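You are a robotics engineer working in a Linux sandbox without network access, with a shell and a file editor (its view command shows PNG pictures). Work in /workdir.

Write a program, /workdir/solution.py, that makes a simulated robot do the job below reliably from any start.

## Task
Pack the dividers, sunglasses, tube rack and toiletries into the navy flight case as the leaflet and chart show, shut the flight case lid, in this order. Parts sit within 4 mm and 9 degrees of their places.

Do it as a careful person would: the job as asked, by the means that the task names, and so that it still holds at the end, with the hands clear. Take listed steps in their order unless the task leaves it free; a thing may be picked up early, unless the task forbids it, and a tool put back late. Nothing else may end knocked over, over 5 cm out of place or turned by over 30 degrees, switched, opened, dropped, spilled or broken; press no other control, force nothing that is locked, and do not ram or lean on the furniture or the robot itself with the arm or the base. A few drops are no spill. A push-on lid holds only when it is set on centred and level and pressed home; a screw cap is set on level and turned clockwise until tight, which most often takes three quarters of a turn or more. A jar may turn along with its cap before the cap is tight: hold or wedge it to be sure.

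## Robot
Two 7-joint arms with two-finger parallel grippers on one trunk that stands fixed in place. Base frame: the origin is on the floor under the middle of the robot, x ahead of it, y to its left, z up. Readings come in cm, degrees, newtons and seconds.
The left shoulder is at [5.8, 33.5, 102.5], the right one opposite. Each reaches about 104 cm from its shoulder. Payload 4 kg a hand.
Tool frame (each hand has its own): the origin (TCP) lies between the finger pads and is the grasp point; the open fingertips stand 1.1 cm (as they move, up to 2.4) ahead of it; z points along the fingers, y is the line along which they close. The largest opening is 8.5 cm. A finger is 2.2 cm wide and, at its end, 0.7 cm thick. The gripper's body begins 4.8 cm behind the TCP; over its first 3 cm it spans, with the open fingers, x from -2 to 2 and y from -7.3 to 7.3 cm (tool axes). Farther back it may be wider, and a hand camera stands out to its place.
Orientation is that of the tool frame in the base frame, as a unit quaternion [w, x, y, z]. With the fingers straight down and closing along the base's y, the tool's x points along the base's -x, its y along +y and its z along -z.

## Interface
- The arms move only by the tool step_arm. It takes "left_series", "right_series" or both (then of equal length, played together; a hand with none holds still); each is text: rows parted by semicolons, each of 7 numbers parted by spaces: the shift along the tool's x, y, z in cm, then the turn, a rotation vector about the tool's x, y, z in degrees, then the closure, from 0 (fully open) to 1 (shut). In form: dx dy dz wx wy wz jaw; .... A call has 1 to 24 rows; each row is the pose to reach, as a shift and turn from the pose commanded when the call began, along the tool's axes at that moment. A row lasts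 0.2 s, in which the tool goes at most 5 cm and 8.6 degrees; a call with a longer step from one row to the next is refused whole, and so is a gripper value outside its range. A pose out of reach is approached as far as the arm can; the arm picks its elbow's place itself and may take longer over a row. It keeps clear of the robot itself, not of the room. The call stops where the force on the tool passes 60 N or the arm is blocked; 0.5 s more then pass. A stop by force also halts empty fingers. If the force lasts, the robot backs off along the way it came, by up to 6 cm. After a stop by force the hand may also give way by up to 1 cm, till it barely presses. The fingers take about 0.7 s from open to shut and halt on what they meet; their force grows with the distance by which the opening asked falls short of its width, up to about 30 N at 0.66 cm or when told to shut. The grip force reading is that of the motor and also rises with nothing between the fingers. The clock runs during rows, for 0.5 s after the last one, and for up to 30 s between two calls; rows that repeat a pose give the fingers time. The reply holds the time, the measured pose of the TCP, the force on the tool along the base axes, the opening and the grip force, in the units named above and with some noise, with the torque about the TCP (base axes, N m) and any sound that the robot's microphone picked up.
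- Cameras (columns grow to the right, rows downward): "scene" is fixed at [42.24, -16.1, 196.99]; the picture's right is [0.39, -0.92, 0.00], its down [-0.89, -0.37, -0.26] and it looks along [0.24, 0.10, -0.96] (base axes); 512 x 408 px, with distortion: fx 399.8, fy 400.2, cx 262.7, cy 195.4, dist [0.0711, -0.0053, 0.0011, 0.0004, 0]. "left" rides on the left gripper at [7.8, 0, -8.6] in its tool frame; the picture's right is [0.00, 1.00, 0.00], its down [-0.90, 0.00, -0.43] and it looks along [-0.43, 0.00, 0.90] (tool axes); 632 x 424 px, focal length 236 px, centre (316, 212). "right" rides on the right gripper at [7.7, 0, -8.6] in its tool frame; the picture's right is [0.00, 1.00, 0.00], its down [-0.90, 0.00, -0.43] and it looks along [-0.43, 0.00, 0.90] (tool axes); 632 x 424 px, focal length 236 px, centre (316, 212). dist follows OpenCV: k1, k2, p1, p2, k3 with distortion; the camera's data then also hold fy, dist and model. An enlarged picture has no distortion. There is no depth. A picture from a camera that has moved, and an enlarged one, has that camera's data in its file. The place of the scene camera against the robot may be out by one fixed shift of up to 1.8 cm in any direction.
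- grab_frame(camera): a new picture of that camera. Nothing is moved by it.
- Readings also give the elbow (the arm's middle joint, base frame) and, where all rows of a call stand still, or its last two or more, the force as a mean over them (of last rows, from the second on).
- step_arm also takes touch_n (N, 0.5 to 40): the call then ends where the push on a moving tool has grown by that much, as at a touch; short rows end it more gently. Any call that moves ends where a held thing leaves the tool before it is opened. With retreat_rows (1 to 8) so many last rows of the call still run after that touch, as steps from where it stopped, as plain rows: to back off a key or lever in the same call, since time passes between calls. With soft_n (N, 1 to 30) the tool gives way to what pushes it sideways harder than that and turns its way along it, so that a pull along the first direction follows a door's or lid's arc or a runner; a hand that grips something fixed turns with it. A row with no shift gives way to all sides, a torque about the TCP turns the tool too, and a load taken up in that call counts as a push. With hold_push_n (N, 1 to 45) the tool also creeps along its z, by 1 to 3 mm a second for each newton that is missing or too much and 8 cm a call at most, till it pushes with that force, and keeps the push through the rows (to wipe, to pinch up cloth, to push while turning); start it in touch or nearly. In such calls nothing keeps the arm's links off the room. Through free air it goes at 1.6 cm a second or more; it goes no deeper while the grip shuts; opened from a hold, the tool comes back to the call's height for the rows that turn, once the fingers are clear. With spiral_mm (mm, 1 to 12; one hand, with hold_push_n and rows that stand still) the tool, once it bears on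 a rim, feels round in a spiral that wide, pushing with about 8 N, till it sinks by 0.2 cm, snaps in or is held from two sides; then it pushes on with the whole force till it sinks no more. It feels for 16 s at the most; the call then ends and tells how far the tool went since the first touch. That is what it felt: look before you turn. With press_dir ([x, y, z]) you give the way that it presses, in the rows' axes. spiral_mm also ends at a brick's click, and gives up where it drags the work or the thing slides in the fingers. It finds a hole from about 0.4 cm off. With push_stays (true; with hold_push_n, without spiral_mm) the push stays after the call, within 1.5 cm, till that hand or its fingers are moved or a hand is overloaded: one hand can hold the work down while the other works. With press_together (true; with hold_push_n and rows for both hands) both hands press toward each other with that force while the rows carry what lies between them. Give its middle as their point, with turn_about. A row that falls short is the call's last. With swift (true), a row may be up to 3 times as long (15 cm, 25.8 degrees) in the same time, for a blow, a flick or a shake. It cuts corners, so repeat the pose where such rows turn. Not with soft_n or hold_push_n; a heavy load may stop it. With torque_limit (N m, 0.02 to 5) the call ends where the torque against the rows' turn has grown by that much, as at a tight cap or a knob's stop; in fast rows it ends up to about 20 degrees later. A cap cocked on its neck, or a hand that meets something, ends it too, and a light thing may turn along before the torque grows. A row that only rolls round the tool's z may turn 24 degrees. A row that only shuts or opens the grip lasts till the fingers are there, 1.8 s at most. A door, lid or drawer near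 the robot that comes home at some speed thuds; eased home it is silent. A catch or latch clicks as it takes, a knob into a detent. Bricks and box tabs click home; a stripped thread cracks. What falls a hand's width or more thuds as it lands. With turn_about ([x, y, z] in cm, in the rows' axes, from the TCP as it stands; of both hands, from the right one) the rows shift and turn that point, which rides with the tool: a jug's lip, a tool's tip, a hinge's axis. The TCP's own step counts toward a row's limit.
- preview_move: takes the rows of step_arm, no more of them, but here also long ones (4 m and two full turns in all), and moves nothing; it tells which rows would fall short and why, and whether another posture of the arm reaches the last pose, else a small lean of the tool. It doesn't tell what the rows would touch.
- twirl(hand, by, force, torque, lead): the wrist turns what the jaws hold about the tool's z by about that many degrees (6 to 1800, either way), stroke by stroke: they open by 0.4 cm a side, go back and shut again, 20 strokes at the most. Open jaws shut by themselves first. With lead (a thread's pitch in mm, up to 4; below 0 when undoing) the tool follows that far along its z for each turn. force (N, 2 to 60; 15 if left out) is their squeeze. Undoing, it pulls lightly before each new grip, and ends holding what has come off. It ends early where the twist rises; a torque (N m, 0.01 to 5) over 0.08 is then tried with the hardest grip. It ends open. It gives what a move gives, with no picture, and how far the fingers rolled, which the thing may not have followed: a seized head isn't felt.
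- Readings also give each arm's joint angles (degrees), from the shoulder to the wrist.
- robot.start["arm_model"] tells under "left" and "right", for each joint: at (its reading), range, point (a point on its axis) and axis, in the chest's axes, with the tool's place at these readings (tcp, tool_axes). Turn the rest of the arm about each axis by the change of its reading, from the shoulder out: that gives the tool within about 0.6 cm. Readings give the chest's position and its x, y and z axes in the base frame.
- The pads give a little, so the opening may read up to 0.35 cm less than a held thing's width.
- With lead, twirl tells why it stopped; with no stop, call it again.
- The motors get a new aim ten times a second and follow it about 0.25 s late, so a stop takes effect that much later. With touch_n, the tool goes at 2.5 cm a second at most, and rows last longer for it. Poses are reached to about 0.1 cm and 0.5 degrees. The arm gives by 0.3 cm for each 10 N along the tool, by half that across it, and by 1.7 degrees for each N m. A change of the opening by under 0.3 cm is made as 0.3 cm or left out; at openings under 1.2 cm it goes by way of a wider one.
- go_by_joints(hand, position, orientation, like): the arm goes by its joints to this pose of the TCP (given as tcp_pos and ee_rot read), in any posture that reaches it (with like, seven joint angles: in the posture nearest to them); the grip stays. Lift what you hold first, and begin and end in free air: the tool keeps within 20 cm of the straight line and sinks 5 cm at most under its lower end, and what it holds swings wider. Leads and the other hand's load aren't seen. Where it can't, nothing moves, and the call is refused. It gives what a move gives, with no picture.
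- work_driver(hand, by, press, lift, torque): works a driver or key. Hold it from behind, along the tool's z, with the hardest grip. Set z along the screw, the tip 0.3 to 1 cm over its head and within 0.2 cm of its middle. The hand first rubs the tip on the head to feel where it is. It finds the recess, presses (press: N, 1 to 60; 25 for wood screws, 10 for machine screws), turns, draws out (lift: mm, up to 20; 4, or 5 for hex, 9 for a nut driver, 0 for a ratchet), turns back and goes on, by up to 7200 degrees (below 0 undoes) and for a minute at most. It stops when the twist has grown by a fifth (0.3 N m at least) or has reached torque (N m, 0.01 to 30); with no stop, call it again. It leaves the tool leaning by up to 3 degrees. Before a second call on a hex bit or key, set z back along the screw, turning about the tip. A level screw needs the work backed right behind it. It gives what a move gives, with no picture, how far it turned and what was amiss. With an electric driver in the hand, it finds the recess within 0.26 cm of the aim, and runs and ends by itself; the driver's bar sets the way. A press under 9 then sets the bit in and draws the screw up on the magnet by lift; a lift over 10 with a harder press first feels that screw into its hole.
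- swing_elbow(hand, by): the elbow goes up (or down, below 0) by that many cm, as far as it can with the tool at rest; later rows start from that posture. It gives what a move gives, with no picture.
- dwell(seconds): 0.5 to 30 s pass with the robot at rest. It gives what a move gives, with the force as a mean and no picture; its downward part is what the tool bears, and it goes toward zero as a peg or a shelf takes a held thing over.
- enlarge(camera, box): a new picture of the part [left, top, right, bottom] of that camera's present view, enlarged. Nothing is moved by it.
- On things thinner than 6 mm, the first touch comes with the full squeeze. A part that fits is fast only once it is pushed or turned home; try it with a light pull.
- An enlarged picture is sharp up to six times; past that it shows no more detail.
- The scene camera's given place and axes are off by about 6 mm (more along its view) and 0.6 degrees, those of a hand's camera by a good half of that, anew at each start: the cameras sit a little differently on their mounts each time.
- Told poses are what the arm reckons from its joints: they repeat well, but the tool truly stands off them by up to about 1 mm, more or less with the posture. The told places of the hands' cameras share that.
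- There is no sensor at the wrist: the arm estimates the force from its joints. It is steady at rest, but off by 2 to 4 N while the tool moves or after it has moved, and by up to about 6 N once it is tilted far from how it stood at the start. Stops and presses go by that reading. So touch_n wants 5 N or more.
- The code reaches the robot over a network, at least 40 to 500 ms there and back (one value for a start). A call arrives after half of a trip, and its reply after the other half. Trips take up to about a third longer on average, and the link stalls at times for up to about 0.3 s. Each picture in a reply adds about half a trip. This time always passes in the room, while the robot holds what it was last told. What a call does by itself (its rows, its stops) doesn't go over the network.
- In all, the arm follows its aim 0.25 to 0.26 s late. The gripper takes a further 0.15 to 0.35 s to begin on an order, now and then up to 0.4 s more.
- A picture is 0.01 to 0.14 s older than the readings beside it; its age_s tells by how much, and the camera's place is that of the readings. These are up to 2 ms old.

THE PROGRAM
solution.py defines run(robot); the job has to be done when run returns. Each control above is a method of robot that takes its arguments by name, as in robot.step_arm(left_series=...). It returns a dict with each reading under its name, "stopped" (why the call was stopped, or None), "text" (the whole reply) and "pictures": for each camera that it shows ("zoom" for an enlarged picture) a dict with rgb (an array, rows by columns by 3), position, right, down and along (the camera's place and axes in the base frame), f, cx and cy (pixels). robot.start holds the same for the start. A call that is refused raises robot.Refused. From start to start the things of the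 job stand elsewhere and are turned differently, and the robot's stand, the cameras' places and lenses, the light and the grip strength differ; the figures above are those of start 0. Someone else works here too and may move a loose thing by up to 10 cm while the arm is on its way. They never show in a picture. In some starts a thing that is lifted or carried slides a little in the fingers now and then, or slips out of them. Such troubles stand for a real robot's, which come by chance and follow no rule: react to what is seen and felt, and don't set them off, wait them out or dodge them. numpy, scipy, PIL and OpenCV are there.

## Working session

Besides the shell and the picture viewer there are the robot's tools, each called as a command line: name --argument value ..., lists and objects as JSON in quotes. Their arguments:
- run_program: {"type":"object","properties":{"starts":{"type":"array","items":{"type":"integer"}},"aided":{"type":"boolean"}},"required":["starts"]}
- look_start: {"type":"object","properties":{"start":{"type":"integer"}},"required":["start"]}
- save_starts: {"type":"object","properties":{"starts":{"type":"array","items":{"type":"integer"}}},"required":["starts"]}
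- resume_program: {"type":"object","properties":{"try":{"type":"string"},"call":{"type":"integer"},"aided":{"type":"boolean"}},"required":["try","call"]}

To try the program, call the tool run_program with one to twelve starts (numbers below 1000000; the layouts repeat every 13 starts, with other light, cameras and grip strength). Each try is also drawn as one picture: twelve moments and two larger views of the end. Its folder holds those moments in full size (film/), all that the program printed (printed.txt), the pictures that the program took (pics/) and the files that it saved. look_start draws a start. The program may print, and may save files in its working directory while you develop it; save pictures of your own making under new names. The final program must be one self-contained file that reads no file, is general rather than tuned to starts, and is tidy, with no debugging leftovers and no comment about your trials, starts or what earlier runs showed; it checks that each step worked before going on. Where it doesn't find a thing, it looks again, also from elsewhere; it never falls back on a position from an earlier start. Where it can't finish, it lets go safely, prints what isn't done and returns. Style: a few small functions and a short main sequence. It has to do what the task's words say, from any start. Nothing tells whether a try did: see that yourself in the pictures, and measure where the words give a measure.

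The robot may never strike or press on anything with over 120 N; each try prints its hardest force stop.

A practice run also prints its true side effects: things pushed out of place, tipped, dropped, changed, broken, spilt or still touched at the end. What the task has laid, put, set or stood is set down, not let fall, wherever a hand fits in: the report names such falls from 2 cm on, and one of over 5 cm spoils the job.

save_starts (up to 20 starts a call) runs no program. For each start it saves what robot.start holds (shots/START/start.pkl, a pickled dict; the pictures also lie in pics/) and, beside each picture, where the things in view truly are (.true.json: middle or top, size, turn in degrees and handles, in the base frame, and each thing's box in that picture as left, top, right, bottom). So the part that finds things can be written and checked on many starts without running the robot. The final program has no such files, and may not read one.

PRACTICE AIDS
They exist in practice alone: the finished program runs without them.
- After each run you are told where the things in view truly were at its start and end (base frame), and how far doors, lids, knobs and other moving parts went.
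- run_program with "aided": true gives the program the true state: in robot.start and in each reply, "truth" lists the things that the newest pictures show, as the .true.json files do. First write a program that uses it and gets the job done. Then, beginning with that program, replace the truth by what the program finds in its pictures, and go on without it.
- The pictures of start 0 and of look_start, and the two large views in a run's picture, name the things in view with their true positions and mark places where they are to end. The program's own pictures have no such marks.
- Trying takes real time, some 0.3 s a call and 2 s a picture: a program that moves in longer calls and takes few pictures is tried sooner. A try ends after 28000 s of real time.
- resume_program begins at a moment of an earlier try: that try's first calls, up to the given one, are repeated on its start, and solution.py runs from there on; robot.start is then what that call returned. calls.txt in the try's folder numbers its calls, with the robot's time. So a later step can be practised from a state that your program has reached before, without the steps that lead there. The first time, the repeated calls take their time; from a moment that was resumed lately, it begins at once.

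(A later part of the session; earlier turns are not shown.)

run_program --starts '[150,151,152,153,154,155,156,157,158,159,160,161]'

```text
start 150: the program ran to its end; ended at 1691 s after 988 calls; force stops 0; side effects: none; picture: runs/040_start150/film.png
truly, at the start (base frame, cm): tan divider middle [52.0, 37.7, 76.0], turned 59.0 degrees; tan divider middle [71.3, 23.4, 75.5], turned -180.0 degrees; tan divider middle [65.8, 35.1, 76.1], turned -87.0 degrees; folded white sunglasses middle [76.1, 35.7, 77.1], turned -87.0 degrees; folded green sunglasses middle [70.9, 35.4, 77.1], turned -87.0 degrees; folded yellow sunglasses middle [87.7, 40.7, 75.4], turned 59.0 degrees; cream tube rack middle [71.1, -15.6, 76.0], turned -87.0 degrees; sun cream tube middle [68.4, -46.4, 78.4], turned -135.0 degrees; night cream tube middle [67.7, -27.2, 78.1], turned 162.0 degrees; foot cream tube middle [69.5, -35.1, 78.4], turned 133.0 degrees; face wash tube middle [83.8, -24.8, 78.1], turned 16.0 degrees; hand gel bottle middle [60.6, -26.6, 77.7], turned -23.0 degrees; perfume roller middle [58.6, -33.1, 77.6], turned 83.0 degrees; lip balm stick middle [74.8, -37.2, 77.2], turned 18.0 degrees; eye drop bottle middle [55.1, -25.5, 77.0], turned -110.0 degrees; mint tin middle [55.4, -16.6, 75.3], turned 61.0 degrees
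truly, at the end (base frame, cm): tan divider middle [70.6, 10.2, 76.0], turned 90.0 degrees; tan divider middle [74.2, 10.2, 76.0], turned 90.0 degrees; tan divider middle [67.0, 10.2, 76.0], turned -90.0 degrees; folded white sunglasses middle [76.2, 10.3, 77.0], turned -90.0 degrees; folded green sunglasses middle [72.4, 10.2, 77.0], turned -90.0 degrees; folded yellow sunglasses middle [68.9, 10.1, 77.0], turned -91.0 degrees; cream tube rack middle [68.0, -3.1, 76.5], turned -90.0 degrees; sun cream tube middle [74.7, -0.4, 78.8], turned -90.0 degrees; night cream tube middle [74.6, -5.9, 78.5], turned 88.0 degrees; foot cream tube middle [70.3, -0.4, 78.8], turned -90.0 degrees; face wash tube middle [70.2, -5.9, 78.5], turned 90.0 degrees; hand gel bottle middle [65.8, -0.3, 78.2], turned 136.0 degrees; perfume roller middle [65.8, -5.9, 78.1], turned -25.0 degrees; lip balm stick middle [61.3, -0.1, 77.7], turned 127.0 degrees; eye drop bottle middle [61.3, -5.8, 77.5], turned 136.0 degrees; mint tin middle [62.0, 15.3, 75.8], turned -54.0 degrees
Looking again: the foot cream slipped in the fingers. The case is packed and its lid is shut. caught 1 real 1588 cpu 192 MB 265

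start 151: the program ran to its end; ended at 1239 s after 793 calls; force stops 0; side effects: none; picture: runs/040_start151/film.png
truly, at the start (base frame, cm): tan divider middle [53.9, 28.3, 76.1], turned -91.0 degrees; tan divider middle [59.1, 28.2, 76.1], turned -91.0 degrees; tan divider middle [57.6, 16.9, 75.5], turned 3.0 degrees; folded white sunglasses middle [87.0, 24.6, 76.5], turned -111.0 degrees; folded green sunglasses middle [69.4, 28.0, 77.1], turned -91.0 degrees; folded yellow sunglasses middle [76.4, 33.5, 77.1], turned -92.0 degrees; cream tube rack middle [73.9, -21.4, 76.0], turned -92.0 degrees; sun cream tube middle [61.5, -41.9, 78.4], turned -147.0 degrees; night cream tube middle [70.5, -44.4, 78.1], turned -61.0 degrees; foot cream tube middle [86.7, -30.9, 78.4], turned -78.0 degrees; face wash tube middle [71.7, -52.2, 78.1], turned 85.0 degrees; hand gel bottle middle [52.1, -15.5, 77.7], turned -25.0 degrees; perfume roller middle [85.5, -38.4, 77.6], turned 157.0 degrees; lip balm stick middle [63.9, -48.8, 77.2], turned 114.0 degrees; eye drop bottle middle [53.9, -5.9, 77.0], turned -117.0 degrees; mint tin middle [56.5, -28.1, 75.3], turned -98.0 degrees
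truly, at the end (base frame, cm): tan divider middle [70.3, 5.1, 76.0], turned -89.0 degrees; tan divider middle [66.6, 5.0, 76.0], turned -89.0 degrees; tan divider middle [73.8, 5.1, 76.0], turned -89.0 degrees; folded white sunglasses middle [75.8, 5.3, 77.0], turned -88.0 degrees; folded green sunglasses middle [72.2, 5.1, 77.0], turned -89.0 degrees; folded yellow sunglasses middle [68.5, 5.0, 77.0], turned -89.0 degrees; cream tube rack middle [68.0, -8.4, 76.5], turned -89.0 degrees; sun cream tube middle [74.6, -5.4, 78.8], turned -88.0 degrees; night cream tube middle [74.7, -11.0, 78.5], turned 90.0 degrees; face wash tube middle [70.4, -11.2, 78.5], turned 92.0 degrees; hand gel bottle middle [65.7, -5.5, 78.2], turned -85.0 degrees; lip balm stick middle [61.3, -5.6, 77.7], turned -107.0 degrees; eye drop bottle middle [61.5, -11.3, 77.5], turned 134.0 degrees; mint tin middle [61.6, 10.1, 75.8], turned 170.0 degrees; earplug pot middle [61.5, 4.9, 76.0], turned 50.0 degrees; travel adapter middle [61.7, -0.4, 76.3], turned -89.0 degrees
The case is packed and its lid is shut. caught 0 real 1288 cpu 157 MB 265

start 152: the program ran to its end; ended at 1884 s after 1157 calls; force stops 0; side effects: none; picture: runs/040_start152/film.png
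truly, at the start (base frame, cm): tan divider middle [55.0, 32.0, 76.1], turned -90.0 degrees; tan divider middle [60.1, 39.6, 76.1], turned 90.0 degrees; tan divider middle [51.1, 28.4, 75.5], turned -93.0 degrees; folded white sunglasses middle [76.2, 27.2, 77.1], turned -83.0 degrees; folded green sunglasses middle [73.1, 41.6, 76.8], turned 133.0 degrees; folded yellow sunglasses middle [88.7, 25.8, 76.5], turned -95.0 degrees; cream tube rack middle [71.5, -18.5, 76.0], turned 99.0 degrees; sun cream tube middle [54.0, -13.7, 78.4], turned 126.0 degrees; night cream tube middle [69.5, -28.6, 78.1], turned 82.0 degrees; foot cream tube middle [68.8, -34.6, 78.4], turned 107.0 degrees; face wash tube middle [73.9, -35.3, 78.1], turned 122.0 degrees; hand gel bottle middle [83.6, -39.2, 77.7], turned -4.0 degrees; perfume roller middle [64.6, -40.7, 77.6], turned -2.0 degrees; lip balm stick middle [90.3, -17.4, 77.2], turned 0.0 degrees; eye drop bottle middle [52.8, -41.6, 77.0], turned -69.0 degrees; mint tin middle [54.5, -24.5, 75.3], turned -105.0 degrees
truly, at the end (base frame, cm): tan divider middle [74.2, 10.2, 76.0], turned 90.0 degrees; tan divider middle [70.6, 10.2, 76.0], turned 90.0 degrees; tan divider middle [67.0, 10.2, 76.0], turned -90.0 degrees; folded white sunglasses middle [76.1, 10.2, 77.0], turned -89.0 degrees; folded green sunglasses middle [72.3, 10.1, 77.0], turned -90.0 degrees; folded yellow sunglasses middle [69.0, 10.3, 77.0], turned -86.0 degrees; cream tube rack middle [68.0, -3.1, 76.5], turned 90.0 degrees; sun cream tube middle [74.7, -0.3, 78.8], turned 90.0 degrees; night cream tube middle [74.7, -5.8, 78.5], turned 83.0 degrees; foot cream tube middle [70.2, -0.3, 78.8], turned -90.0 degrees; face wash tube middle [70.3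, -5.9, 78.5], turned -90.0 degrees; hand gel bottle middle [65.8, -0.3, 78.2], turned -15.0 degrees; perfume roller middle [65.9, -5.9, 78.1], turned -6.0 degrees; eye drop bottle middle [61.5, -6.0, 77.5], turned -13.0 degrees; mint tin middle [61.9, 15.3, 75.8], turned -121.0 degrees; earplug pot middle [61.9, 10.1, 76.0], turned 133.0 degrees
Looking again: the green sunglasses slipped in the fingers. Looking again: the tube rack is not where it was. Looking again: the foot cream slipped in the fingers. The case is packed and its lid is shut. caught 1 real 1940 cpu 381 MB 317

start 153: the program ran to its end; ended at 1436 s after 851 calls; force stops 0; side effects: none; picture: runs/040_start153/film.png
truly, at the start (base frame, cm): tan divider middle [52.1, 30.5, 76.1], turned 61.0 degrees; tan divider middle [60.2, 27.0, 76.1], turned -90.0 degrees; tan divider middle [54.8, 8.9, 75.5], turned 90.0 degrees; folded white sunglasses middle [71.8, 41.4, 76.5], turned -12.0 degrees; folded green sunglasses middle [70.3, 24.4, 77.1], turned 95.0 degrees; folded yellow sunglasses middle [89.9, 22.1, 76.5], turned 55.0 degrees; cream tube rack middle [73.7, -24.6, 76.0], turned -90.0 degrees; sun cream tube middle [68.5, -42.3, 78.4], turned 26.0 degrees; night cream tube middle [55.9, -32.2, 78.1], turned 52.0 degrees; foot cream tube middle [66.4, -48.8, 78.4], turned -140.0 degrees; face wash tube middle [84.7, -40.0, 78.1], turned -136.0 degrees; hand gel bottle middle [85.5, -47.2, 77.7], turned -166.0 degrees; perfume roller middle [72.3, -50.3, 77.6], turned 46.0 degrees; eye drop bottle middle [58.9, -27.0, 77.0], turned -164.0 degrees; mint tin middle [75.4, -36.7, 75.3], turned -5.0 degrees; earplug pot middle [57.3, -39.0, 75.5], turned 125.0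 degrees
truly, at the end (base frame, cm): tan divider middle [74.4, 5.3, 76.0], turned 90.0 degrees; tan divider middle [70.8, 5.2, 76.0], turned -90.0 degrees; tan divider middle [67.2, 5.2, 76.0], turned 90.0 degrees; folded white sunglasses middle [76.3, 5.3, 77.0], turned -89.0 degrees; folded green sunglasses middle [72.6, 5.3, 77.0], turned -90.0 degrees; folded yellow sunglasses middle [69.0, 5.2, 77.0], turned -90.0 degrees; cream tube rack middle [68.3, -8.0, 76.5], turned -90.0 degrees; sun cream tube middle [75.0, -5.2, 78.8], turned 91.0 degrees; night cream tube middle [75.0, -10.8, 78.5], turned 93.0 degrees; foot cream tube middle [70.6, -5.3, 78.8], turned -89.0 degrees; face wash tube middle [70.6, -10.8, 78.5], turned -88.0 degrees; hand gel bottle middle [66.1, -5.2, 78.2], turned 178.0 degrees; perfume roller middle [66.2, -10.8, 78.1], turned -155.0 degrees; eye drop bottle middle [61.8, -10.8, 77.5], turned -81.0 degrees; mint tin middle [62.0, 10.3, 75.8], turned 147.0 degrees; earplug pot middle [62.1, 5.2, 76.0], turned -105.0 degrees
The case is packed and its lid is shut. caught 0 real 1475 cpu 172 MB 267

start 154: the program ran to its end; ended at 1449 s after 823 calls; force stops 0; side effects: none; picture: runs/040_start154/film.png
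truly, at the start (base frame, cm): tan divider middle [56.0, 41.0, 76.1], turned -91.0 degrees; tan divider middle [51.0, 41.6, 75.5], turned 96.0 degrees; tan divider middle [66.4, 40.9, 76.1], turned -91.0 degrees; folded white sunglasses middle [76.8, 40.8, 77.1], turned -91.0 degrees; folded green sunglasses middle [72.1, 43.4, 77.1], turned -97.0 degrees; folded yellow sunglasses middle [82.0, 40.8, 77.1], turned -91.0 degrees; cream tube rack middle [82.1, -13.3, 76.0], turned 92.0 degrees; sun cream tube middle [83.9, -25.3, 78.4], turned 52.0 degrees; night cream tube middle [71.2, -34.8, 78.1], turned -83.0 degrees; foot cream tube middle [77.3, -33.7, 78.4], turned -63.0 degrees; face wash tube middle [55.4, -20.2, 78.1], turned -133.0 degrees; hand gel bottle middle [64.4, -12.6, 77.7], turned 172.0 degrees; perfume roller middle [66.3, -22.9, 77.6], turned 28.0 degrees; lip balm stick middle [71.8, -28.9, 77.2], turned 137.0 degrees; eye drop bottle middle [66.0, -28.4, 77.0], turned 104.0 degrees; mint tin middle [52.9, -8.7, 75.3], turned 78.0 degrees
truly, at the end (base frame, cm): tan divider middle [74.2, 15.2, 76.0], turned -90.0 degrees; tan divider middle [67.1, 15.2, 76.0], turned 90.0 degrees; tan divider middle [70.6, 15.2, 76.0], turned -90.0 degrees; folded white sunglasses middle [76.2, 15.2, 77.0], turned -89.0 degrees; folded green sunglasses middle [72.5, 15.1, 77.0], turned -90.0 degrees; folded yellow sunglasses middle [68.8, 15.1, 77.0], turned -89.0 degrees; cream tube rack middle [68.3, 1.8, 76.5], turned 90.0 degrees; night cream tube middle [75.0, -0.9, 78.5], turned 92.0 degrees; foot cream tube middle [70.5, 4.6, 78.8], turned 93.0 degrees; face wash tube middle [70.6, -1.0, 78.5], turned -89.0 degrees; hand gel bottle middle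 [66.1, 4.6, 78.2], turned -48.0 degrees; perfume roller middle [66.2, -1.0, 78.1], turned 59.0 degrees; lip balm stick middle [61.7, 4.5, 77.7], turned -121.0 degrees; eye drop bottle middle [61.7, -1.2, 77.5], turned -109.0 degrees; mint tin middle [62.0, 20.3, 75.8], turned -58.0 degrees; earplug pot middle [62.0, 15.1, 76.0], turned 93.0 degrees
The case is packed and its lid is shut. caught 0 real 1438 cpu 179 MB 267

start 155: the program ran to its end; ended at 1858 s after 1088 calls; force stops 0; side effects: none; picture: runs/040_start155/film.png
truly, at the start (base frame, cm): tan divider middle [55.3, 20.4, 76.1], turned -79.0 degrees; tan divider middle [60.4, 21.4, 76.1], turned -79.0 degrees; tan divider middle [66.2, 18.7, 76.1], turned 101.0 degrees; folded white sunglasses middle [75.7, 24.4, 77.1], turned -79.0 degrees; folded green sunglasses middle [73.1, 18.9, 77.1], turned -77.0 degrees; folded yellow sunglasses middle [87.6, 27.6, 75.4], turned 61.0 degrees; cream tube rack middle [72.8, -28.6, 76.0], turned -88.0 degrees; sun cream tube middle [63.0, -51.0, 78.4], turned 60.0 degrees; night cream tube middle [53.2, -27.4, 78.1], turned 179.0 degrees; foot cream tube middle [76.8, -52.3, 78.4], turned -153.0 degrees; face wash tube middle [92.2, -18.2, 78.1], turned -57.0 degrees; hand gel bottle middle [50.5, -37.7, 77.7], turned -3.0 degrees; perfume roller middle [58.6, -28.8, 77.6], turned -167.0 degrees; lip balm stick middle [65.0, -38.8, 77.2], turned 40.0 degrees; eye drop bottle middle [63.8, -45.0, 77.0], turned 175.0 degrees; mint tin middle [77.2, -42.4, 75.3], turned -55.0 degrees
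truly, at the end (base frame, cm): tan divider middle [74.4, 0.2, 76.0], turned -91.0 degrees; tan divider middle [70.8, 0.2, 76.0], turned 89.0 degrees; tan divider middle [67.2, 0.2, 76.0], turned 89.0 degrees; folded white sunglasses middle [76.4, 0.4, 77.0], turned -90.0 degrees; folded green sunglasses middle [72.9, 0.3, 77.0], turned -89.0 degrees; folded yellow sunglasses middle [69.0, 0.2, 77.0], turned -91.0 degrees; cream tube rack middle [68.2, -13.0, 76.5], turned -91.0 degrees; sun cream tube middle [74.9, -10.3, 78.8], turned 90.0 degrees; night cream tube middle [74.8, -16.0, 78.5], turned 90.0 degrees; foot cream tube middle [70.4, -10.4, 78.8], turned -90.0 degrees; hand gel bottle middle [66.1, -10.3, 78.2], turned -41.0 degrees; perfume roller middle [66.0, -15.9, 78.1], turned 128.0 degrees; lip balm stick middle [61.6, -10.0, 77.7], turned -172.0 degrees; eye drop bottle middle [61.6, -15.8, 77.5], turned 80.0 degrees; mint tin middle [62.2, 5.5, 75.8], turned 145.0 degrees; earplug pot middle [62.2, 0.2, 76.0], turned -33.0 degrees
Looking again: the face wash slipped in the fingers. Looking again: the face wash had to be pushed within reach. The case is packed and its lid is shut. caught 0 real 1736 cpu 209 MB 265

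start 156: the program ran to its end; ended at 2060 s after 1034 calls; force stops 0; side effects: none; picture: runs/040_start156/film.png
truly, at the start (base frame, cm): tan divider middle [56.1, 32.3, 76.1], turned -92.0 degrees; tan divider middle [50.3, 33.3, 75.5], turned 104.0 degrees; tan divider middle [66.5, 32.0, 76.1], turned -92.0 degrees; folded white sunglasses middle [53.3, 14.0, 76.5], turned -100.0 degrees; folded green sunglasses middle [71.6, 31.9, 77.1], turned -92.0 degrees; folded yellow sunglasses middle [83.5, 36.2, 76.9], turned 163.0 degrees; cream tube rack middle [77.6, -18.8, 76.0], turned -95.0 degrees; sun cream tube middle [53.9, -35.3, 78.4], turned 4.0 degrees; night cream tube middle [56.6, -19.8, 78.1], turned 118.0 degrees; foot cream tube middle [93.1, -36.1, 78.4], turned -179.0 degrees; face wash tube middle [89.1, -31.1, 78.1], turned 69.0 degrees; hand gel bottle middle [61.6, -36.4, 77.7], turned 165.0 degrees; perfume roller middle [60.9, -30.3, 77.6], turned 24.0 degrees; lip balm stick middle [65.3, -17.7, 77.2], turned -99.0 degrees; eye drop bottle middle [70.4, -29.3, 77.0], turned -74.0 degrees; mint tin middle [62.7, -45.9, 75.3], turned -16.0 degrees
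truly, at the end (base frame, cm): tan divider middle [74.2, 10.2, 76.0], turned -90.0 degrees; tan divider middle [67.0, 10.1, 76.0], turned 90.0 degrees; tan divider middle [70.6, 10.1, 76.0], turned -90.0 degrees; folded white sunglasses middle [76.2, 10.2, 77.0], turned -90.0 degrees; folded green sunglasses middle [72.4, 10.1, 77.0], turned -90.0 degrees; folded yellow sunglasses middle [69.1, 10.3, 77.0], turned -86.0 degrees; cream tube rack middle [68.0, -3.1, 76.5], turned -90.0 degrees; sun cream tube middle [74.7, -0.3, 78.8], turned 90.0 degrees; night cream tube middle [74.7, -5.9, 78.5], turned 89.0 degrees; hand gel bottle middle [65.9, -0.3, 78.2], turned 159.0 degrees; perfume roller middle [65.9, -5.9, 78.1], turned -69.0 degrees; lip balm stick middle [61.5, -0.3, 77.7], turned 35.0 degrees; eye drop bottle middle [61.4, -5.9, 77.5], turned -156.0 degrees; mint tin middle [62.0, 15.4, 75.8], turned -118.0 degrees; earplug pot middle [62.0, 10.2, 76.0], turned 166.0 degrees; travel adapter middle [61.9, 4.9, 76.3], turned -90.0 degrees
Looking again: the sun cream slipped in the fingers. Looking again: the mint tin slipped in the fingers. The case is packed and its lid is shut. caught 1 real 1714 cpu 214 MB 265

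start 157: the program ran to its end; ended at 1914 s after 1098 calls; force stops 0; side effects: none; picture: runs/040_start157/film.png
truly, at the start (base frame, cm): tan divider middle [56.9, 46.7, 76.1], turned -96.0 degrees; tan divider middle [62.0, 46.1, 76.1], turned -96.0 degrees; tan divider middle [67.2, 45.6, 76.1], turned -96.0 degrees; folded white sunglasses middle [77.2, 35.7, 76.9], turned 16.0 degrees; folded green sunglasses middle [52.2, 25.2, 76.5], turned -63.0 degrees; folded yellow sunglasses middle [88.2, 46.5, 75.0], turned 81.0 degrees; cream tube rack middle [74.7, -7.0, 76.0], turned -92.0 degrees; sun cream tube middle [81.4, -15.9, 78.4], turned 100.0 degrees; night cream tube middle [75.2, -20.4, 78.1], turned -128.0 degrees; foot cream tube middle [87.8, -9.4, 78.4], turned 21.0 degrees; face wash tube middle [65.8, -27.4, 78.1], turned 156.0 degrees; hand gel bottle middle [60.3, -18.2, 77.7], turned 128.0 degrees; perfume roller middle [67.7, -18.1, 77.6], turned -15.0 degrees; lip balm stick middle [80.1, -25.3, 77.2], turned -101.0 degrees; eye drop bottle middle [76.5, -35.8, 77.0], turned -83.0 degrees; mint tin middle [53.5, 7.6, 75.3], turned 1.0 degrees
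truly, at the end (base frame, cm): tan divider middle [74.0, 20.0, 76.0], turned -89.0 degrees; tan divider middle [70.4, 20.1, 76.0], turned -89.0 degrees; tan divider middle [66.8, 19.9, 76.0], turned -89.0 degrees; folded white sunglasses middle [75.8, 20.2, 77.0], turned -90.0 degrees; folded green sunglasses middle [72.3, 20.0, 77.0], turned -90.0 degrees; folded yellow sunglasses middle [68.6, 19.9, 77.0], turned -90.0 degrees; cream tube rack middle [68.1, 6.6, 76.5], turned -89.0 degrees; night cream tube middle [74.7, 4.0, 78.5], turned 89.0 degrees; face wash tube middle [70.3, 3.9, 78.5], turned -89.0 degrees; hand gel bottle middle [65.9, 9.5, 78.2], turned 155.0 degrees; perfume roller middle [65.9, 3.9, 78.1], turned -36.0 degrees; lip balm stick middle [61.5, 9.3, 77.7], turned 10.0 degrees; eye drop bottle middle [61.5, 3.7, 77.5], turned 65.0 degrees; mint tin middle [61.7, 25.1, 75.8], turned 126.0 degrees; earplug pot middle [61.8, 19.9, 76.0], turned -176.0 degrees; travel adapter middle [61.7, 14.7, 76.3], turned -89.0 degrees
Looking again: the night cream slipped in the fingers. Looking again: the foot cream slipped in the fingers. The case is packed and its lid is shut. caught 1 real 1859 cpu 241 MB 265

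start 158: the program ran to its end; ended at 2115 s after 988 calls; force stops 0; side effects: none; picture: runs/040_start158/film.png
truly, at the start (base frame, cm): tan divider middle [60.5, 41.4, 76.1], turned -90.0 degrees; tan divider middle [65.7, 41.4, 76.1], turned -90.0 degrees; tan divider middle [55.8, 44.1, 75.5], turned -94.0 degrees; folded white sunglasses middle [71.6, 45.4, 77.1], turned -95.0 degrees; folded green sunglasses middle [76.1, 41.4, 77.1], turned -90.0 degrees; folded yellow sunglasses middle [90.1, 38.9, 76.9], turned 132.0 degrees; cream tube rack middle [78.0, -7.2, 76.0], turned -90.0 degrees; sun cream tube middle [74.6, -25.3, 78.4], turned -78.0 degrees; night cream tube middle [71.3, -35.6, 78.1], turned 1.0 degrees; foot cream tube middle [91.3, -10.3, 78.4], turned 43.0 degrees; face wash tube middle [66.1, -20.1, 78.1], turned 16.0 degrees; hand gel bottle middle [85.3, -25.0, 77.7], turned 52.0 degrees; perfume roller middle [64.6, -4.4, 77.6], turned -162.0 degrees; lip balm stick middle [58.2, -3.0, 77.2], turned -30.0 degrees; eye drop bottle middle [59.0, 20.6, 77.0], turned 159.0 degrees; mint tin middle [58.7, -9.6, 75.3], turned -33.0 degrees
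truly, at the end (base frame, cm): tan divider middle [79.6, 20.2, 76.0], turned -91.0 degrees; tan divider middle [76.0, 20.3, 76.0], turned -91.0 degrees; tan divider middle [72.4, 20.3, 76.0], turned -91.0 degrees; folded white sunglasses middle [81.6, 20.3, 77.0], turned -91.0 degrees; folded green sunglasses middle [77.8, 20.1, 77.0], turned -91.0 degrees; folded yellow sunglasses middle [74.3, 20.3, 77.0], turned -91.0 degrees; cream tube rack middle [73.2, 7.0, 76.5], turned -91.0 degrees; sun cream tube middle [79.9, 9.7, 78.8], turned -91.0 degrees; night cream tube middle [79.8, 4.0, 78.5], turned -91.0 degrees; face wash tube middle [75.4, 4.1, 78.5], turned 89.0 degrees; hand gel bottle middle [71.1, 9.7, 78.2], turned 143.0 degrees; perfume roller middle [71.0, 4.2, 78.1], turned 84.0 degrees; lip balm stick middle [66.7, 9.9, 77.7], turned -82.0 degrees; eye drop bottle middle [66.5, 4.4, 77.5], turned -82.0 degrees; mint tin middle [67.5, 25.5, 75.8], turned 96.0 degrees; earplug pot middle [67.4, 20.3, 76.0], turned -1.0 degrees
The case is packed and its lid is shut. caught 3 real 1838 cpu 255 MB 267

start 159: the program ran to its end; ended at 1588 s after 858 calls; force stops 0; side effects: none; picture: runs/040_start159/film.png
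truly, at the start (base frame, cm): tan divider middle [49.1, 22.8, 75.5], turned -90.0 degrees; tan divider middle [59.8, 29.7, 76.1], turned -92.0 degrees; tan divider middle [65.0, 29.5, 76.1], turned -92.0 degrees; folded white sunglasses middle [75.4, 29.1, 77.1], turned -92.0 degrees; folded green sunglasses middle [70.2, 29.3, 77.1], turned -92.0 degrees; folded yellow sunglasses middle [85.2, 26.4, 75.7], turned -86.0 degrees; cream tube rack middle [94.6, -3.2, 76.0], turned 51.0 degrees; sun cream tube middle [59.6, -30.0, 78.4], turned 112.0 degrees; night cream tube middle [58.4, -38.8, 78.1], turned 80.0 degrees; foot cream tube middle [78.6, -36.8, 78.4], turned -23.0 degrees; face wash tube middle [52.2, -35.2, 78.1], turned -19.0 degrees; hand gel bottle middle [63.1, -35.9, 77.7], turned -175.0 degrees; perfume roller middle [65.7, -29.8, 77.6], turned 74.0 degrees; lip balm stick middle [78.6, -28.9, 77.2], turned -60.0 degrees; eye drop bottle middle [53.9, -26.2, 77.0], turned 72.0 degrees; mint tin middle [75.3, -17.9, 75.3], turned -32.0 degrees
truly, at the end (base frame, cm): tan divider middle [70.5, 5.1, 76.0], turned -89.0 degrees; tan divider middle [66.8, 5.1, 76.0], turned -89.0 degrees; tan divider middle [74.0, 5.1, 76.0], turned -89.0 degrees; folded white sunglasses middle [76.0, 5.2, 77.0], turned -89.0 degrees; folded green sunglasses middle [72.3, 5.1, 77.0], turned -90.0 degrees; folded yellow sunglasses middle [68.7, 5.0, 77.0], turned -89.0 degrees; sun cream tube middle [74.6, -5.3, 78.8], turned -90.0 degrees; night cream tube middle [74.7, -10.9, 78.5], turned 90.0 degrees; foot cream tube middle [70.2, -5.4, 78.8], turned 92.0 degrees; face wash tube middle [70.3, -11.0, 78.5], turned 91.0 degrees; hand gel bottle middle [65.7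, -5.4, 78.2], turned -48.0 degrees; perfume roller middle [65.9, -11.1, 78.1], turned -157.0 degrees; lip balm stick middle [61.3, -5.4, 77.7], turned 42.0 degrees; eye drop bottle middle [61.5, -11.1, 77.5], turned 74.0 degrees; mint tin middle [61.8, 10.3, 75.8], turned -3.0 degrees; earplug pot middle [61.8, 5.0, 76.0], turned 36.0 degrees
The case is packed and its lid is shut. caught 0 real 1476 cpu 157 MB 270

start 160: the program ran to its end; ended at 1985 s after 1081 calls; force stops 0; side effects: none; picture: runs/040_start160/film.png
truly, at the start (base frame, cm): tan divider middle [50.9, 26.8, 75.9], turned -103.0 degrees; tan divider middle [91.0, 37.1, 75.5], turned 99.0 degrees; tan divider middle [65.2, 34.7, 76.1], turned -87.0 degrees; folded white sunglasses middle [75.6, 35.2, 77.1], turned -87.0 degrees; folded green sunglasses middle [70.4, 34.9, 77.1], turned -87.0 degrees; folded yellow sunglasses middle [87.4, 31.0, 75.0], turned -80.0 degrees; cream tube rack middle [73.6, -11.0, 76.0], turned -84.0 degrees; sun cream tube middle [49.8, -32.7, 78.4], turned 61.0 degrees; night cream tube middle [74.2, -21.4, 78.1], turned -9.0 degrees; foot cream tube middle [55.2, -8.0, 78.4], turned -91.0 degrees; face wash tube middle [70.5, -33.9, 78.1], turned 1.0 degrees; hand gel bottle middle [52.9, 4.9, 77.7], turned -69.0 degrees; perfume roller middle [56.8, -15.6, 77.6], turned 90.0 degrees; lip balm stick middle [63.2, -42.0, 77.2], turned -1.0 degrees; eye drop bottle middle [78.4, -29.6, 77.0], turned 123.0 degrees; mint tin middle [56.8, -32.0, 75.3], turned -101.0 degrees
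truly, at the end (base frame, cm): tan divider middle [66.8, 15.1, 76.0], turned -90.0 degrees; tan divider middle [74.0, 15.2, 76.0], turned 90.0 degrees; tan divider middle [70.5, 15.2, 76.0], turned -90.0 degrees; folded white sunglasses middle [76.0, 15.2, 77.0], turned -90.0 degrees; folded green sunglasses middle [72.4, 15.2, 77.0], turned -90.0 degrees; folded yellow sunglasses middle [68.7, 15.1, 77.0], turned -89.0 degrees; cream tube rack middle [68.1, 1.8, 76.5], turned -90.0 degrees; sun cream tube middle [74.7, 4.6, 78.8], turned 90.0 degrees; night cream tube middle [74.8, -1.0, 78.5], turned -92.0 degrees; foot cream tube middle [70.3, 4.6, 78.8], turned -90.0 degrees; face wash tube middle [70.4, -1.1, 78.5], turned 91.0 degrees; hand gel bottle middle [66.0, 4.5, 78.2], turned -124.0 degrees; perfume roller middle [66.0, -1.1, 78.1], turned 61.0 degrees; lip balm stick middle [61.4, 4.6, 77.7], turned 130.0 degrees; eye drop bottle middle [61.5, -1.1, 77.5], turned -119.0 degrees; mint tin middle [61.8, 20.3, 75.8], turned 68.0 degrees
Looking again: the lip balm slipped in the fingers. Looking again: the earplug pot is not where it was. The case is packed and its lid is shut. caught 0 real 1732 cpu 215 MB 270

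start 161: the program ran to its end; ended at 1543 s after 803 calls; force stops 0; side effects: none; picture: runs/040_start161/film.png
truly, at the start (base frame, cm): tan divider middle [56.6, 30.6, 76.1], turned -88.0 degrees; tan divider middle [64.2, 29.9, 76.1], turned -90.0 degrees; tan divider middle [49.8, 40.2, 75.5], turned -99.0 degrees; folded white sunglasses middle [77.3, 31.2, 77.1], turned -88.0 degrees; folded green sunglasses middle [70.0, 45.9, 76.5], turned -22.0 degrees; folded yellow sunglasses middle [84.0, 35.3, 77.1], turned 89.0 degrees; cream tube rack middle [73.0, -17.2, 76.0], turned -90.0 degrees; sun cream tube middle [56.2, -14.4, 78.4], turned 12.0 degrees; night cream tube middle [68.5, -39.3, 78.1], turned 100.0 degrees; foot cream tube middle [77.5, -25.5, 78.4], turned -14.0 degrees; face wash tube middle [63.6, -32.6, 78.1], turned -46.0 degrees; hand gel bottle middle [76.5, -30.8, 77.7], turned -149.0 degrees; perfume roller middle [90.0, -17.2, 77.6], turned -55.0 degrees; lip balm stick middle [76.2, -39.9, 77.2], turned -82.0 degrees; eye drop bottle middle [86.3, -28.9, 77.0], turned 6.0 degrees; mint tin middle [59.8, -25.2, 75.3], turned -179.0 degrees
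truly, at the end (base frame, cm): tan divider middle [74.2, 10.2, 76.0], turned -90.0 degrees; tan divider middle [70.5, 10.1, 76.0], turned -90.0 degrees; tan divider middle [66.9, 10.2, 76.0], turned -90.0 degrees; folded white sunglasses middle [76.1, 10.3, 77.0], turned -90.0 degrees; folded green sunglasses middle [72.5, 10.2, 77.0], turned -90.0 degrees; folded yellow sunglasses middle [68.7, 10.2, 77.0], turned -90.0 degrees; cream tube rack middle [68.0, -3.2, 76.5], turned -90.0 degrees; sun cream tube middle [74.7, -0.4, 78.8], turned 90.0 degrees; night cream tube middle [74.7, -6.0, 78.5], turned -90.0 degrees; foot cream tube middle [70.3, -0.4, 78.8], turned 90.0 degrees; face wash tube middle [70.3, -6.0, 78.5], turned -89.0 degrees; hand gel bottle middle [65.9, -0.4, 78.2], turned -158.0 degrees; lip balm stick middle [61.3, -0.4, 77.7], turned -103.0 degrees; eye drop bottle middle [61.5, -6.1, 77.5], turned 60.0 degrees; mint tin middle [61.9, 15.3, 75.8], turned 153.0 degrees; earplug pot middle [61.9, 10.1, 76.0], turned -69.0 degrees
The case is packed and its lid is shut. caught 1 real 1515 cpu 172 MB 265
```

```bash
cd /workdir; grep -h "is off by" runs/040_start*/log.txt runs/034_start*/log.txt | awk '{d=$4; a=$5; if (d>0.25||a>4.5) print}' | sort -k5 -n | tr '\n' ';'; echo; grep -n -A12 "^night cream" runs/040_start152/log.txt | cut -c1-150 | head -30; grep -h "review night" runs/040_start152/log.txt; grep -h "review green" runs/040_start155/log.txt
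```

```text
  is off by 0.3 0.49;  is off by 0.42 0.84;  is off by 0.31 0.92;  is off by 0.29 1.16;  is off by 0.32 1.62;  is off by 0.41 1.88;  is off by 0.28 2.07;  is off by 0.39 2.76;  is off by 0.36 2.78;  is off by 0.32 3.42;  is off by 0.4 3.46;  is off by 0.33 3.96;  is off by 0.14 5.47;  is off by 0.19 5.52;  is off by 0.67 6.65;  is off by 0.1 7.04;
135:night cream left at [ 69.43 -28.6   77.99] grip [1.06 0.28 7.6 ] 1.2 1.07 t44 h-82 r98 cost 1.2 4.7
136-  confirm 0.73 [0.1  0.21] #62@1054
137-  gripped 1.56 of 1.2 44.8 [ 0.2  2.1 -0.3]
138-  measure [0.65] hold [ 0.02 -0.    0.03 -7.05 -0.07 -5.11] #63@1063
139-  put t45 h-85 r97 ease 0.0 gap 0.13 reach 68.68
140-  measure [0.55 0.8 ] hold [-0.07 -0.03  0.14  0.23 -1.38 -0.15] #64@1070
141-  measure [0.48 0.76] hold [-0.   -0.03 -0.08  0.46  0.25  0.3 ] #65@1072
142-  down [0.04 0.   0.16] [-1.2  1.5  2.5]
143-  measure [0.45 0.78] hold [-0.02 -0.05  0.    0.42  0.1  -0.04] #66@1076
144-  confirm 0.6 [0.1  6.52] #67@1080
145-  is off by 0.1 7.04
146-foot cream right at [ 68.75 -34.68  78.23] grip [-0.43  0.    8.59] 1.2 0.0 t15 h108 r106 cost 0.8 2.7
147-  confirm 0.62 [0.13 2.38] #68@1107
  review night cream 0.56 312.23 [0.16 7.27]
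  review night cream 0.51 303.79 [0.17 7.12]
  review green sunglasses 0.56 743.16 [0.33 1.85]
  review green sunglasses 0.55 679.67 [0.35 1.75]
  review green sunglasses 0.6 913.38 [0.34 1.61]
```

```bash
cd /workdir; sed -n 1,300p final.py
```

```text
"""Packs the flight case as its leaflet and chart show, then shuts the lid.

Lengths are in cm and angles in degrees; a pose is a 4 x 4 matrix. Things are found by their
colours in the hand cameras' pictures and measured by fitting their shapes to the edges there.
"""
import itertools
from contextlib import suppress
from functools import cached_property, lru_cache

import cv2
import numpy as np
from scipy.linalg import block_diag
from scipy.sparse.csgraph import dijkstra
from scipy.spatial import ConvexHull
from scipy.spatial.transform import Rotation


class Trouble(Exception):
    """A step did not go as it should."""


# ---------------------------------------------------------------- geometry

UP, NEVER = np.array([0.0, 0.0, 1.0]), float("inf")


def turn(axis, degrees):
    c, s = np.cos(np.radians(degrees)), np.sin(np.radians(degrees))
    return np.array({"x": [[1, 0, 0], [0, c, -s], [0, s, c]], "y": [[c, 0, s], [0, 1, 0], [-s, 0, c]],
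                     "z": [[c, -s, 0], [s, c, 0], [0, 0, 1]]}[axis])


def pose(place=(0, 0, 0), axes=np.eye(3)):
    T = np.eye(4)
    T[:3, :3], T[:3, 3] = axes, place
    return T


def inv(T):
    return pose(-T[:3, 3] @ T[:3, :3], T[:3, :3].T)


def apply(T, points):
    return np.asarray(points) @ T[:3, :3].T + T[:3, 3]


def shifted(T, by):
    return pose(by) @ T


def raised(T, by):
    return shifted(T, by * UP)


def unit(v):
    return v / (np.linalg.norm(v, axis=-1, keepdims=True) + 1e-12)


def cross(a, b):
    return a[..., [1, 2, 0]] * b[..., [2, 0, 1]] - a[..., [2, 0, 1]] * b[..., [1, 2, 0]]


def rotvec(axes):
    return Rotation.from_matrix(axes).as_rotvec(degrees=True)


def nudged(T, step):
    """T shifted by step[:3] and turned about its own origin by the rotation vector step[3:]."""
    return pose(T[:3, 3] + step[:3], Rotation.from_rotvec(step[3:], degrees=True).as_matrix() @ T[:3, :3])


def offset(T, to):
    """The step that nudges T to the other pose."""
    return np.r_[to[:3, 3] - T[:3, 3], rotvec(to[:3, :3] @ T[:3, :3].T)]


def apart(T, to):
    """Distance and angle between two poses."""
    return np.linalg.norm(offset(T, to).reshape(2, 3), axis=1)


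def between(T, to, count):
    step = offset(T, to)
    return [nudged(T, step * k / count) for k in range(1, count + 1)]


def turned(T, point, axes):
    """T turned about a point of its own frame."""
    return T @ pose(point - axes @ point, axes)


def cheapest(candidates, examine, bound=NEVER, slack=0.1):
    """Of candidates (least cost, item) the cheapest within some slack, where examine(item) gives (further cost, result)."""
    best = None
    for cost, item in sorted((candidate for candidate in candidates if candidate[0] < bound), key=lambda candidate: candidate[0]):
        if cost >= bound - slack * (best is not None):
            break
        further, result = examine(item)
        if cost + further < bound:
            bound, best = cost + further, result
    return (NEVER if best is None else bound), best


def shortest_path(costs, further):
    """The cheapest path from the first node to the last, or None; further(a, b) adds to a step's cost and is asked only where it matters."""
    known = np.zeros(costs.shape, bool)
    while True:
        before, path = dijkstra(costs, indices=0, return_predecessors=True)[1], [len(costs) - 1]
        while path[0] > 0:
            path.insert(0, before[path[0]])
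        if path[0] < 0:
            return None
        step = next((step for step in zip(path, path[1:]) if not known[step]), None)
        if step is None:
            return path
        costs[step], known[step] = costs[step] + further(*step), True


# A block is a box or a cylinder about its z, as five rows: three axes, centre, half sizes.
# A cylinder's second half size is 0. A body is an array of blocks.
NOTHING = np.zeros((0, 5, 3))


def block(x0, x1, y0, y1, z0, z1):
    low, high = np.array([x0, y0, z0]), np.array([x1, y1, z1])
    return np.vstack([np.eye(3), (low + high) / 2, abs(high - low) / 2])[None]


def drum(radius, z0, z1):
    return block(-radius, radius, 0, 0, z0, z1)


def along(section, start, end, beyond=0.0):
    """A block's section, drawn out from one point to another with its x kept as near to x as may be."""
    start, end = np.array(start, float), np.array(end, float)
    z = unit(end - start)
    y = unit(cross(z, np.array([1, 1e-6, 0])))
    half = [*section[0, 4, :2], np.linalg.norm(end - start) / 2 + beyond]
    return np.array([[cross(y, z), y, z, (start + end) / 2, half]])


def moved(T, body):
    out = body.copy()
    out[:, :4] = body[:, :4] @ T[:3, :3].T
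    out[:, 3] += T[:3, 3]
    return out


def extent(body, lines):
    """How far each block reaches from its centre along each of its lines."""
    c, half = abs(lines @ body[:, :3].transpose(0, 2, 1)), body[:, None, 4]
    across = np.where(half[..., 1] == 0, half[..., 0] * np.hypot(c[..., 0], c[..., 1]), (c * half)[..., :2].sum(-1))
    return across + c[..., 2] * half[..., 2]


def gaps(body, others, far=3.0):
    """The gap from each block of a body to the nearest of the others; below 0 they overlap."""
    out = np.full(len(body), far)
    half = np.where(others[:, 4] == 0, others[:, 4, :1], others[:, 4])
    local = np.einsum("jab,ijb->ija", others[:, :3], body[:, None, 3] - others[:, 3])
    rough = np.linalg.norm(np.maximum(abs(local) - half, 0), axis=2) - np.linalg.norm(body[:, 4], axis=1)[:, None]
    i, j = np.nonzero(rough < far)
    a, b = body[i], others[j]
    way = (b[:, 3] - a[:, 3])[:, None]
    crossed = cross(a[:, :3, None], b[:, None, :3]).reshape(-1, 9, 3)
    radial = [cross(c[:, 2:3], cross(way, c[:, 2:3])) for c in (a, b)]
    lines = unit(np.concatenate([a[:, :3], b[:, :3], unit(crossed + 1e-6), *radial], 1) + 1e-9)
    np.minimum.at(out, i, (abs((lines * way).sum(2)) - extent(a, lines) - extent(b, lines)).max(1))
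    return out


def first_hit(eye, rays, body, grown=0.0):
    """In lengths of each ray, how far from the eye it meets a block of the body."""
    half = (np.where(body[:, 4] == 0, body[:, 4, :1], body[:, 4]) + grown).T[:, :, None]
    start = np.einsum("jab,jb->aj", body[:, :3], eye - body[:, 3])[:, :, None]
    slope = 1 / (body[:, :3].transpose(1, 0, 2) @ rays.T + 1e-9)
    middle, spread = -start * slope, half * abs(slope)
    enter, leave = (middle - spread).max(0), (middle + spread).min(0)
    return np.where((enter < leave) & (enter > 0), enter, 1e3).min(0, initial=1e3)


# ---------------------------------------------------------------- the robot's shape and reach

SIDES, OTHER = {"left": 1, "right": -1}, {"left": "right", "right": "left"}
UPPER_ARM, FOREARM, HAND, JAWS = 42.08, 31.43, 30.95, 8.5
JOINT_SIGNS = {"left": np.array([-1, 1, 1, 1, 1, 1, 1]), "right": np.array([1, 1, -1, 1, -1, 1, -1])}
JOINT_LIMITS = np.array([160, 115, 160, 138, 135, 109, 155])
FLANGE = np.diag([-1.0, -1.0, 1.0])
CAMERA = pose([7.7, 0, -8.6], turn("y", -25.5) @ turn("z", 90))
FOCAL, FIELD = 236.0, np.array([632.0, 424.0])


def shoulder(side):
    return np.array([6.0, 33.0 * SIDES[side], 102.48])


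def fingertip(width):
    """How far ahead of the TCP the fingers end at this opening."""
    return np.sqrt(5.75 ** 2 - (width / 2 - 0.55) ** 2) - 3.3


@lru_cache(None)
def hand_body(width):
    """The hand in its tool frame; its first two blocks are the pads."""
    y, z = width / 2, fingertip(width)
    swing = np.radians(40.05 - 7.4) - np.arcsin((y - 0.55) / 5.75)
    crank = 3.06 + 3.18 * np.cos(swing), -8.35 + 3.18 * np.sin(swing)
    body = [block(-1.1, 1.1, s * y, s * (y + 0.73), z - 3.75, z) for s in (1, -1)]
    for s in (1, -1):
        body += [block(-0.75, 0.75, s * (y + 0.5), s * (y + 1.1), z - 2.0, z - 0.6),
                 block(-0.75, 0.75, s * (y + 0.5), s * (y + 1.36), z - 4.5, z - 2.0),
                 along(block(-1.95, 1.95, -0.6, 0.6, 0, 1), (0, s * 1.32, -7.75), (0, s * (y + 0.77), z - 4.45), 0.6),
                 along(block(-1.4, 1.4, -0.6, 0.6, 0, 1), (0, s * crank[0], crank[1]), (0, s * (y + 2.57), z - 5.1), 0.6),
                 block(-1.4, 1.4, s * (y + 0.5), s * (y + 2.6), z - 6.0, z - 4.1)]
    body += [block(-1.6, 1.6, -2.4, 2.4, -7, -4.8), block(-1.6, 1.6, -4.3, 4.3, -10, -6.2), drum(3.8, -15, -9.8),
             drum(4.2, -HAND, -15), block(3, 7.8, -4.6, 4.6, -18.5, -14.6), block(-5.8, -3, -1.7, 1.7, -12.1, -8.3),
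             moved(CAMERA, block(-1.3, 1.3, -1.3, 1.3, -2.7, -0.3))]
    return np.concatenate(body)


def tool_axes(tilt, heading, roll):
    """Fingers tilted from straight down toward a heading, with the camera's side toward the heading roll."""
    return turn("z", heading) @ turn("y", -tilt) @ turn("z", roll - heading) @ np.diag([1.0, -1.0, -1.0])


def arm_chain(side, joints):
    """The tool's pose and the forearm's body at these joint angles."""
    q = joints * JOINT_SIGNS[side]
    upper = turn("z", q[0]) @ turn("y", q[1])
    fore = upper @ turn("z", q[2]) @ turn("y", q[3])
    tool = fore @ turn("z", q[4]) @ turn("y", q[5]) @ turn("z", q[6]) @ FLANGE
    elbow = shoulder(side) + UPPER_ARM * upper[:, 2]
    wrist = elbow + FOREARM * fore[:, 2]
    hinge = (fore @ turn("z", q[4]))[:, 1]
    links = [along(drum(5.0, 0, 1), elbow, wrist, 3.0), along(drum(4.0, 0, 1), wrist - 5.5 * hinge, wrist + 5.5 * hinge)]
    return pose(wrist + HAND * tool[:, 2], tool), np.concatenate(links)


def stretch(side, T):
    return np.linalg.norm(T[..., :3, 3] - HAND * T[..., :3, 2] - shoulder(side), axis=-1)


def posture(side, T):
    """Joint angles for a tool pose with the elbow up and a little outward, or None."""
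    reach = T[:3, 3] - HAND * T[:3, 2] - shoulder(side)
    length = np.linalg.norm(reach)
    if not 28 < length < 73.1:
        return None
    line = reach / length
    foot = (UPPER_ARM ** 2 - FOREARM ** 2 + length ** 2) / (2 * length)
    up = unit(UP - line * line[2])
    out = cross(up, line) * SIDES[side]
    for swing in np.radians([25, 40, 12, 55]):
        elbow = line * foot + np.sqrt(UPPER_ARM ** 2 - foot ** 2) * (np.cos(swing) * up + np.sin(swing) * out)
        q, frame = [], np.eye(3)
        for link in (elbow, reach - elbow, T[:3, 2]):
            x, y, z = unit(link) @ frame
            q += [np.degrees(np.arctan2(y, x)), np.degrees(np.arctan2(np.hypot(x, y), z))]
            frame = frame @ turn("z", q[-2]) @ turn("y", q[-1])
        roll = frame.T @ T[:3, :3] @ FLANGE
        q = np.r_[q, np.degrees(np.arctan2(roll[1, 0], roll[0, 0]))]
        if abs(q[4]) > 120:
            q = (q * [1, 1, 1, 1, 1, -1, 1] + [180, 180, 180, 180, 0, 180, 0]) % 360 - 180
        if (abs(q) < JOINT_LIMITS).all() and abs(q[5]) > 10:
            return q * JOINT_SIGNS[side]
    return None


def clearance(side, tool, width, obstacles, load=NOTHING):
    """The least gap between the obstacles and the hand with its forearm and load; -9 out of reach."""
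    joints = posture(side, tool)
    if joints is None:
        return -9.0
    body = moved(tool, np.concatenate([hand_body(round(width, 1)), load]))
    return min(gaps(body, obstacles).min(), gaps(arm_chain(side, joints)[1], obstacles).min() - 0.7)


def lifted(side, tool, by):
    """The tool raised, and drawn in toward the shoulder as far as its reach demands."""
    tool = raised(tool, by)
    inward = unit((shoulder(side) - tool[:3, 3]) * [1, 1, 0])
    while stretch(side, tool) > 72.8:
        tool = shifted(tool, 0.25 * inward)
    return tool


def backed(tool, by):
    return tool @ pose(-by * UP)


# ---------------------------------------------------------------- colours

# Each colour against the table top, as a cloud in shades(): its weight, its mean, and the lower
# triangle of the Cholesky factor of its covariance.
PALETTE = [
    ("wood", 6, (0.011, 0.007, -0.048), (0.0199, -0.0205, 0.0380, -0.0428, -0.0275, 0.0983)),
    ("shade", 3, (0.011, 0.036, -0.262), (0.0241, -0.0362, 0.0371, 0.0348, -0.0229, 0.1513)),
    ("tray", 1.5, (0.004, 0.174, -0.700), (0.0315, -0.0258, 0.0298, -0.0123, 0.0110, 0.1966)),
    ("navy", 2, (-0.367, 0.575, -0.769), (0.0612, -0.0504, 0.0310, -0.0365, 0.0348, 0.2152)),
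    ("lining", 1.5, (-0.144, 0.157, 0.074), (0.0162, -0.0112, 0.0266, -0.1255, 0.0666, 0.2252)),
```

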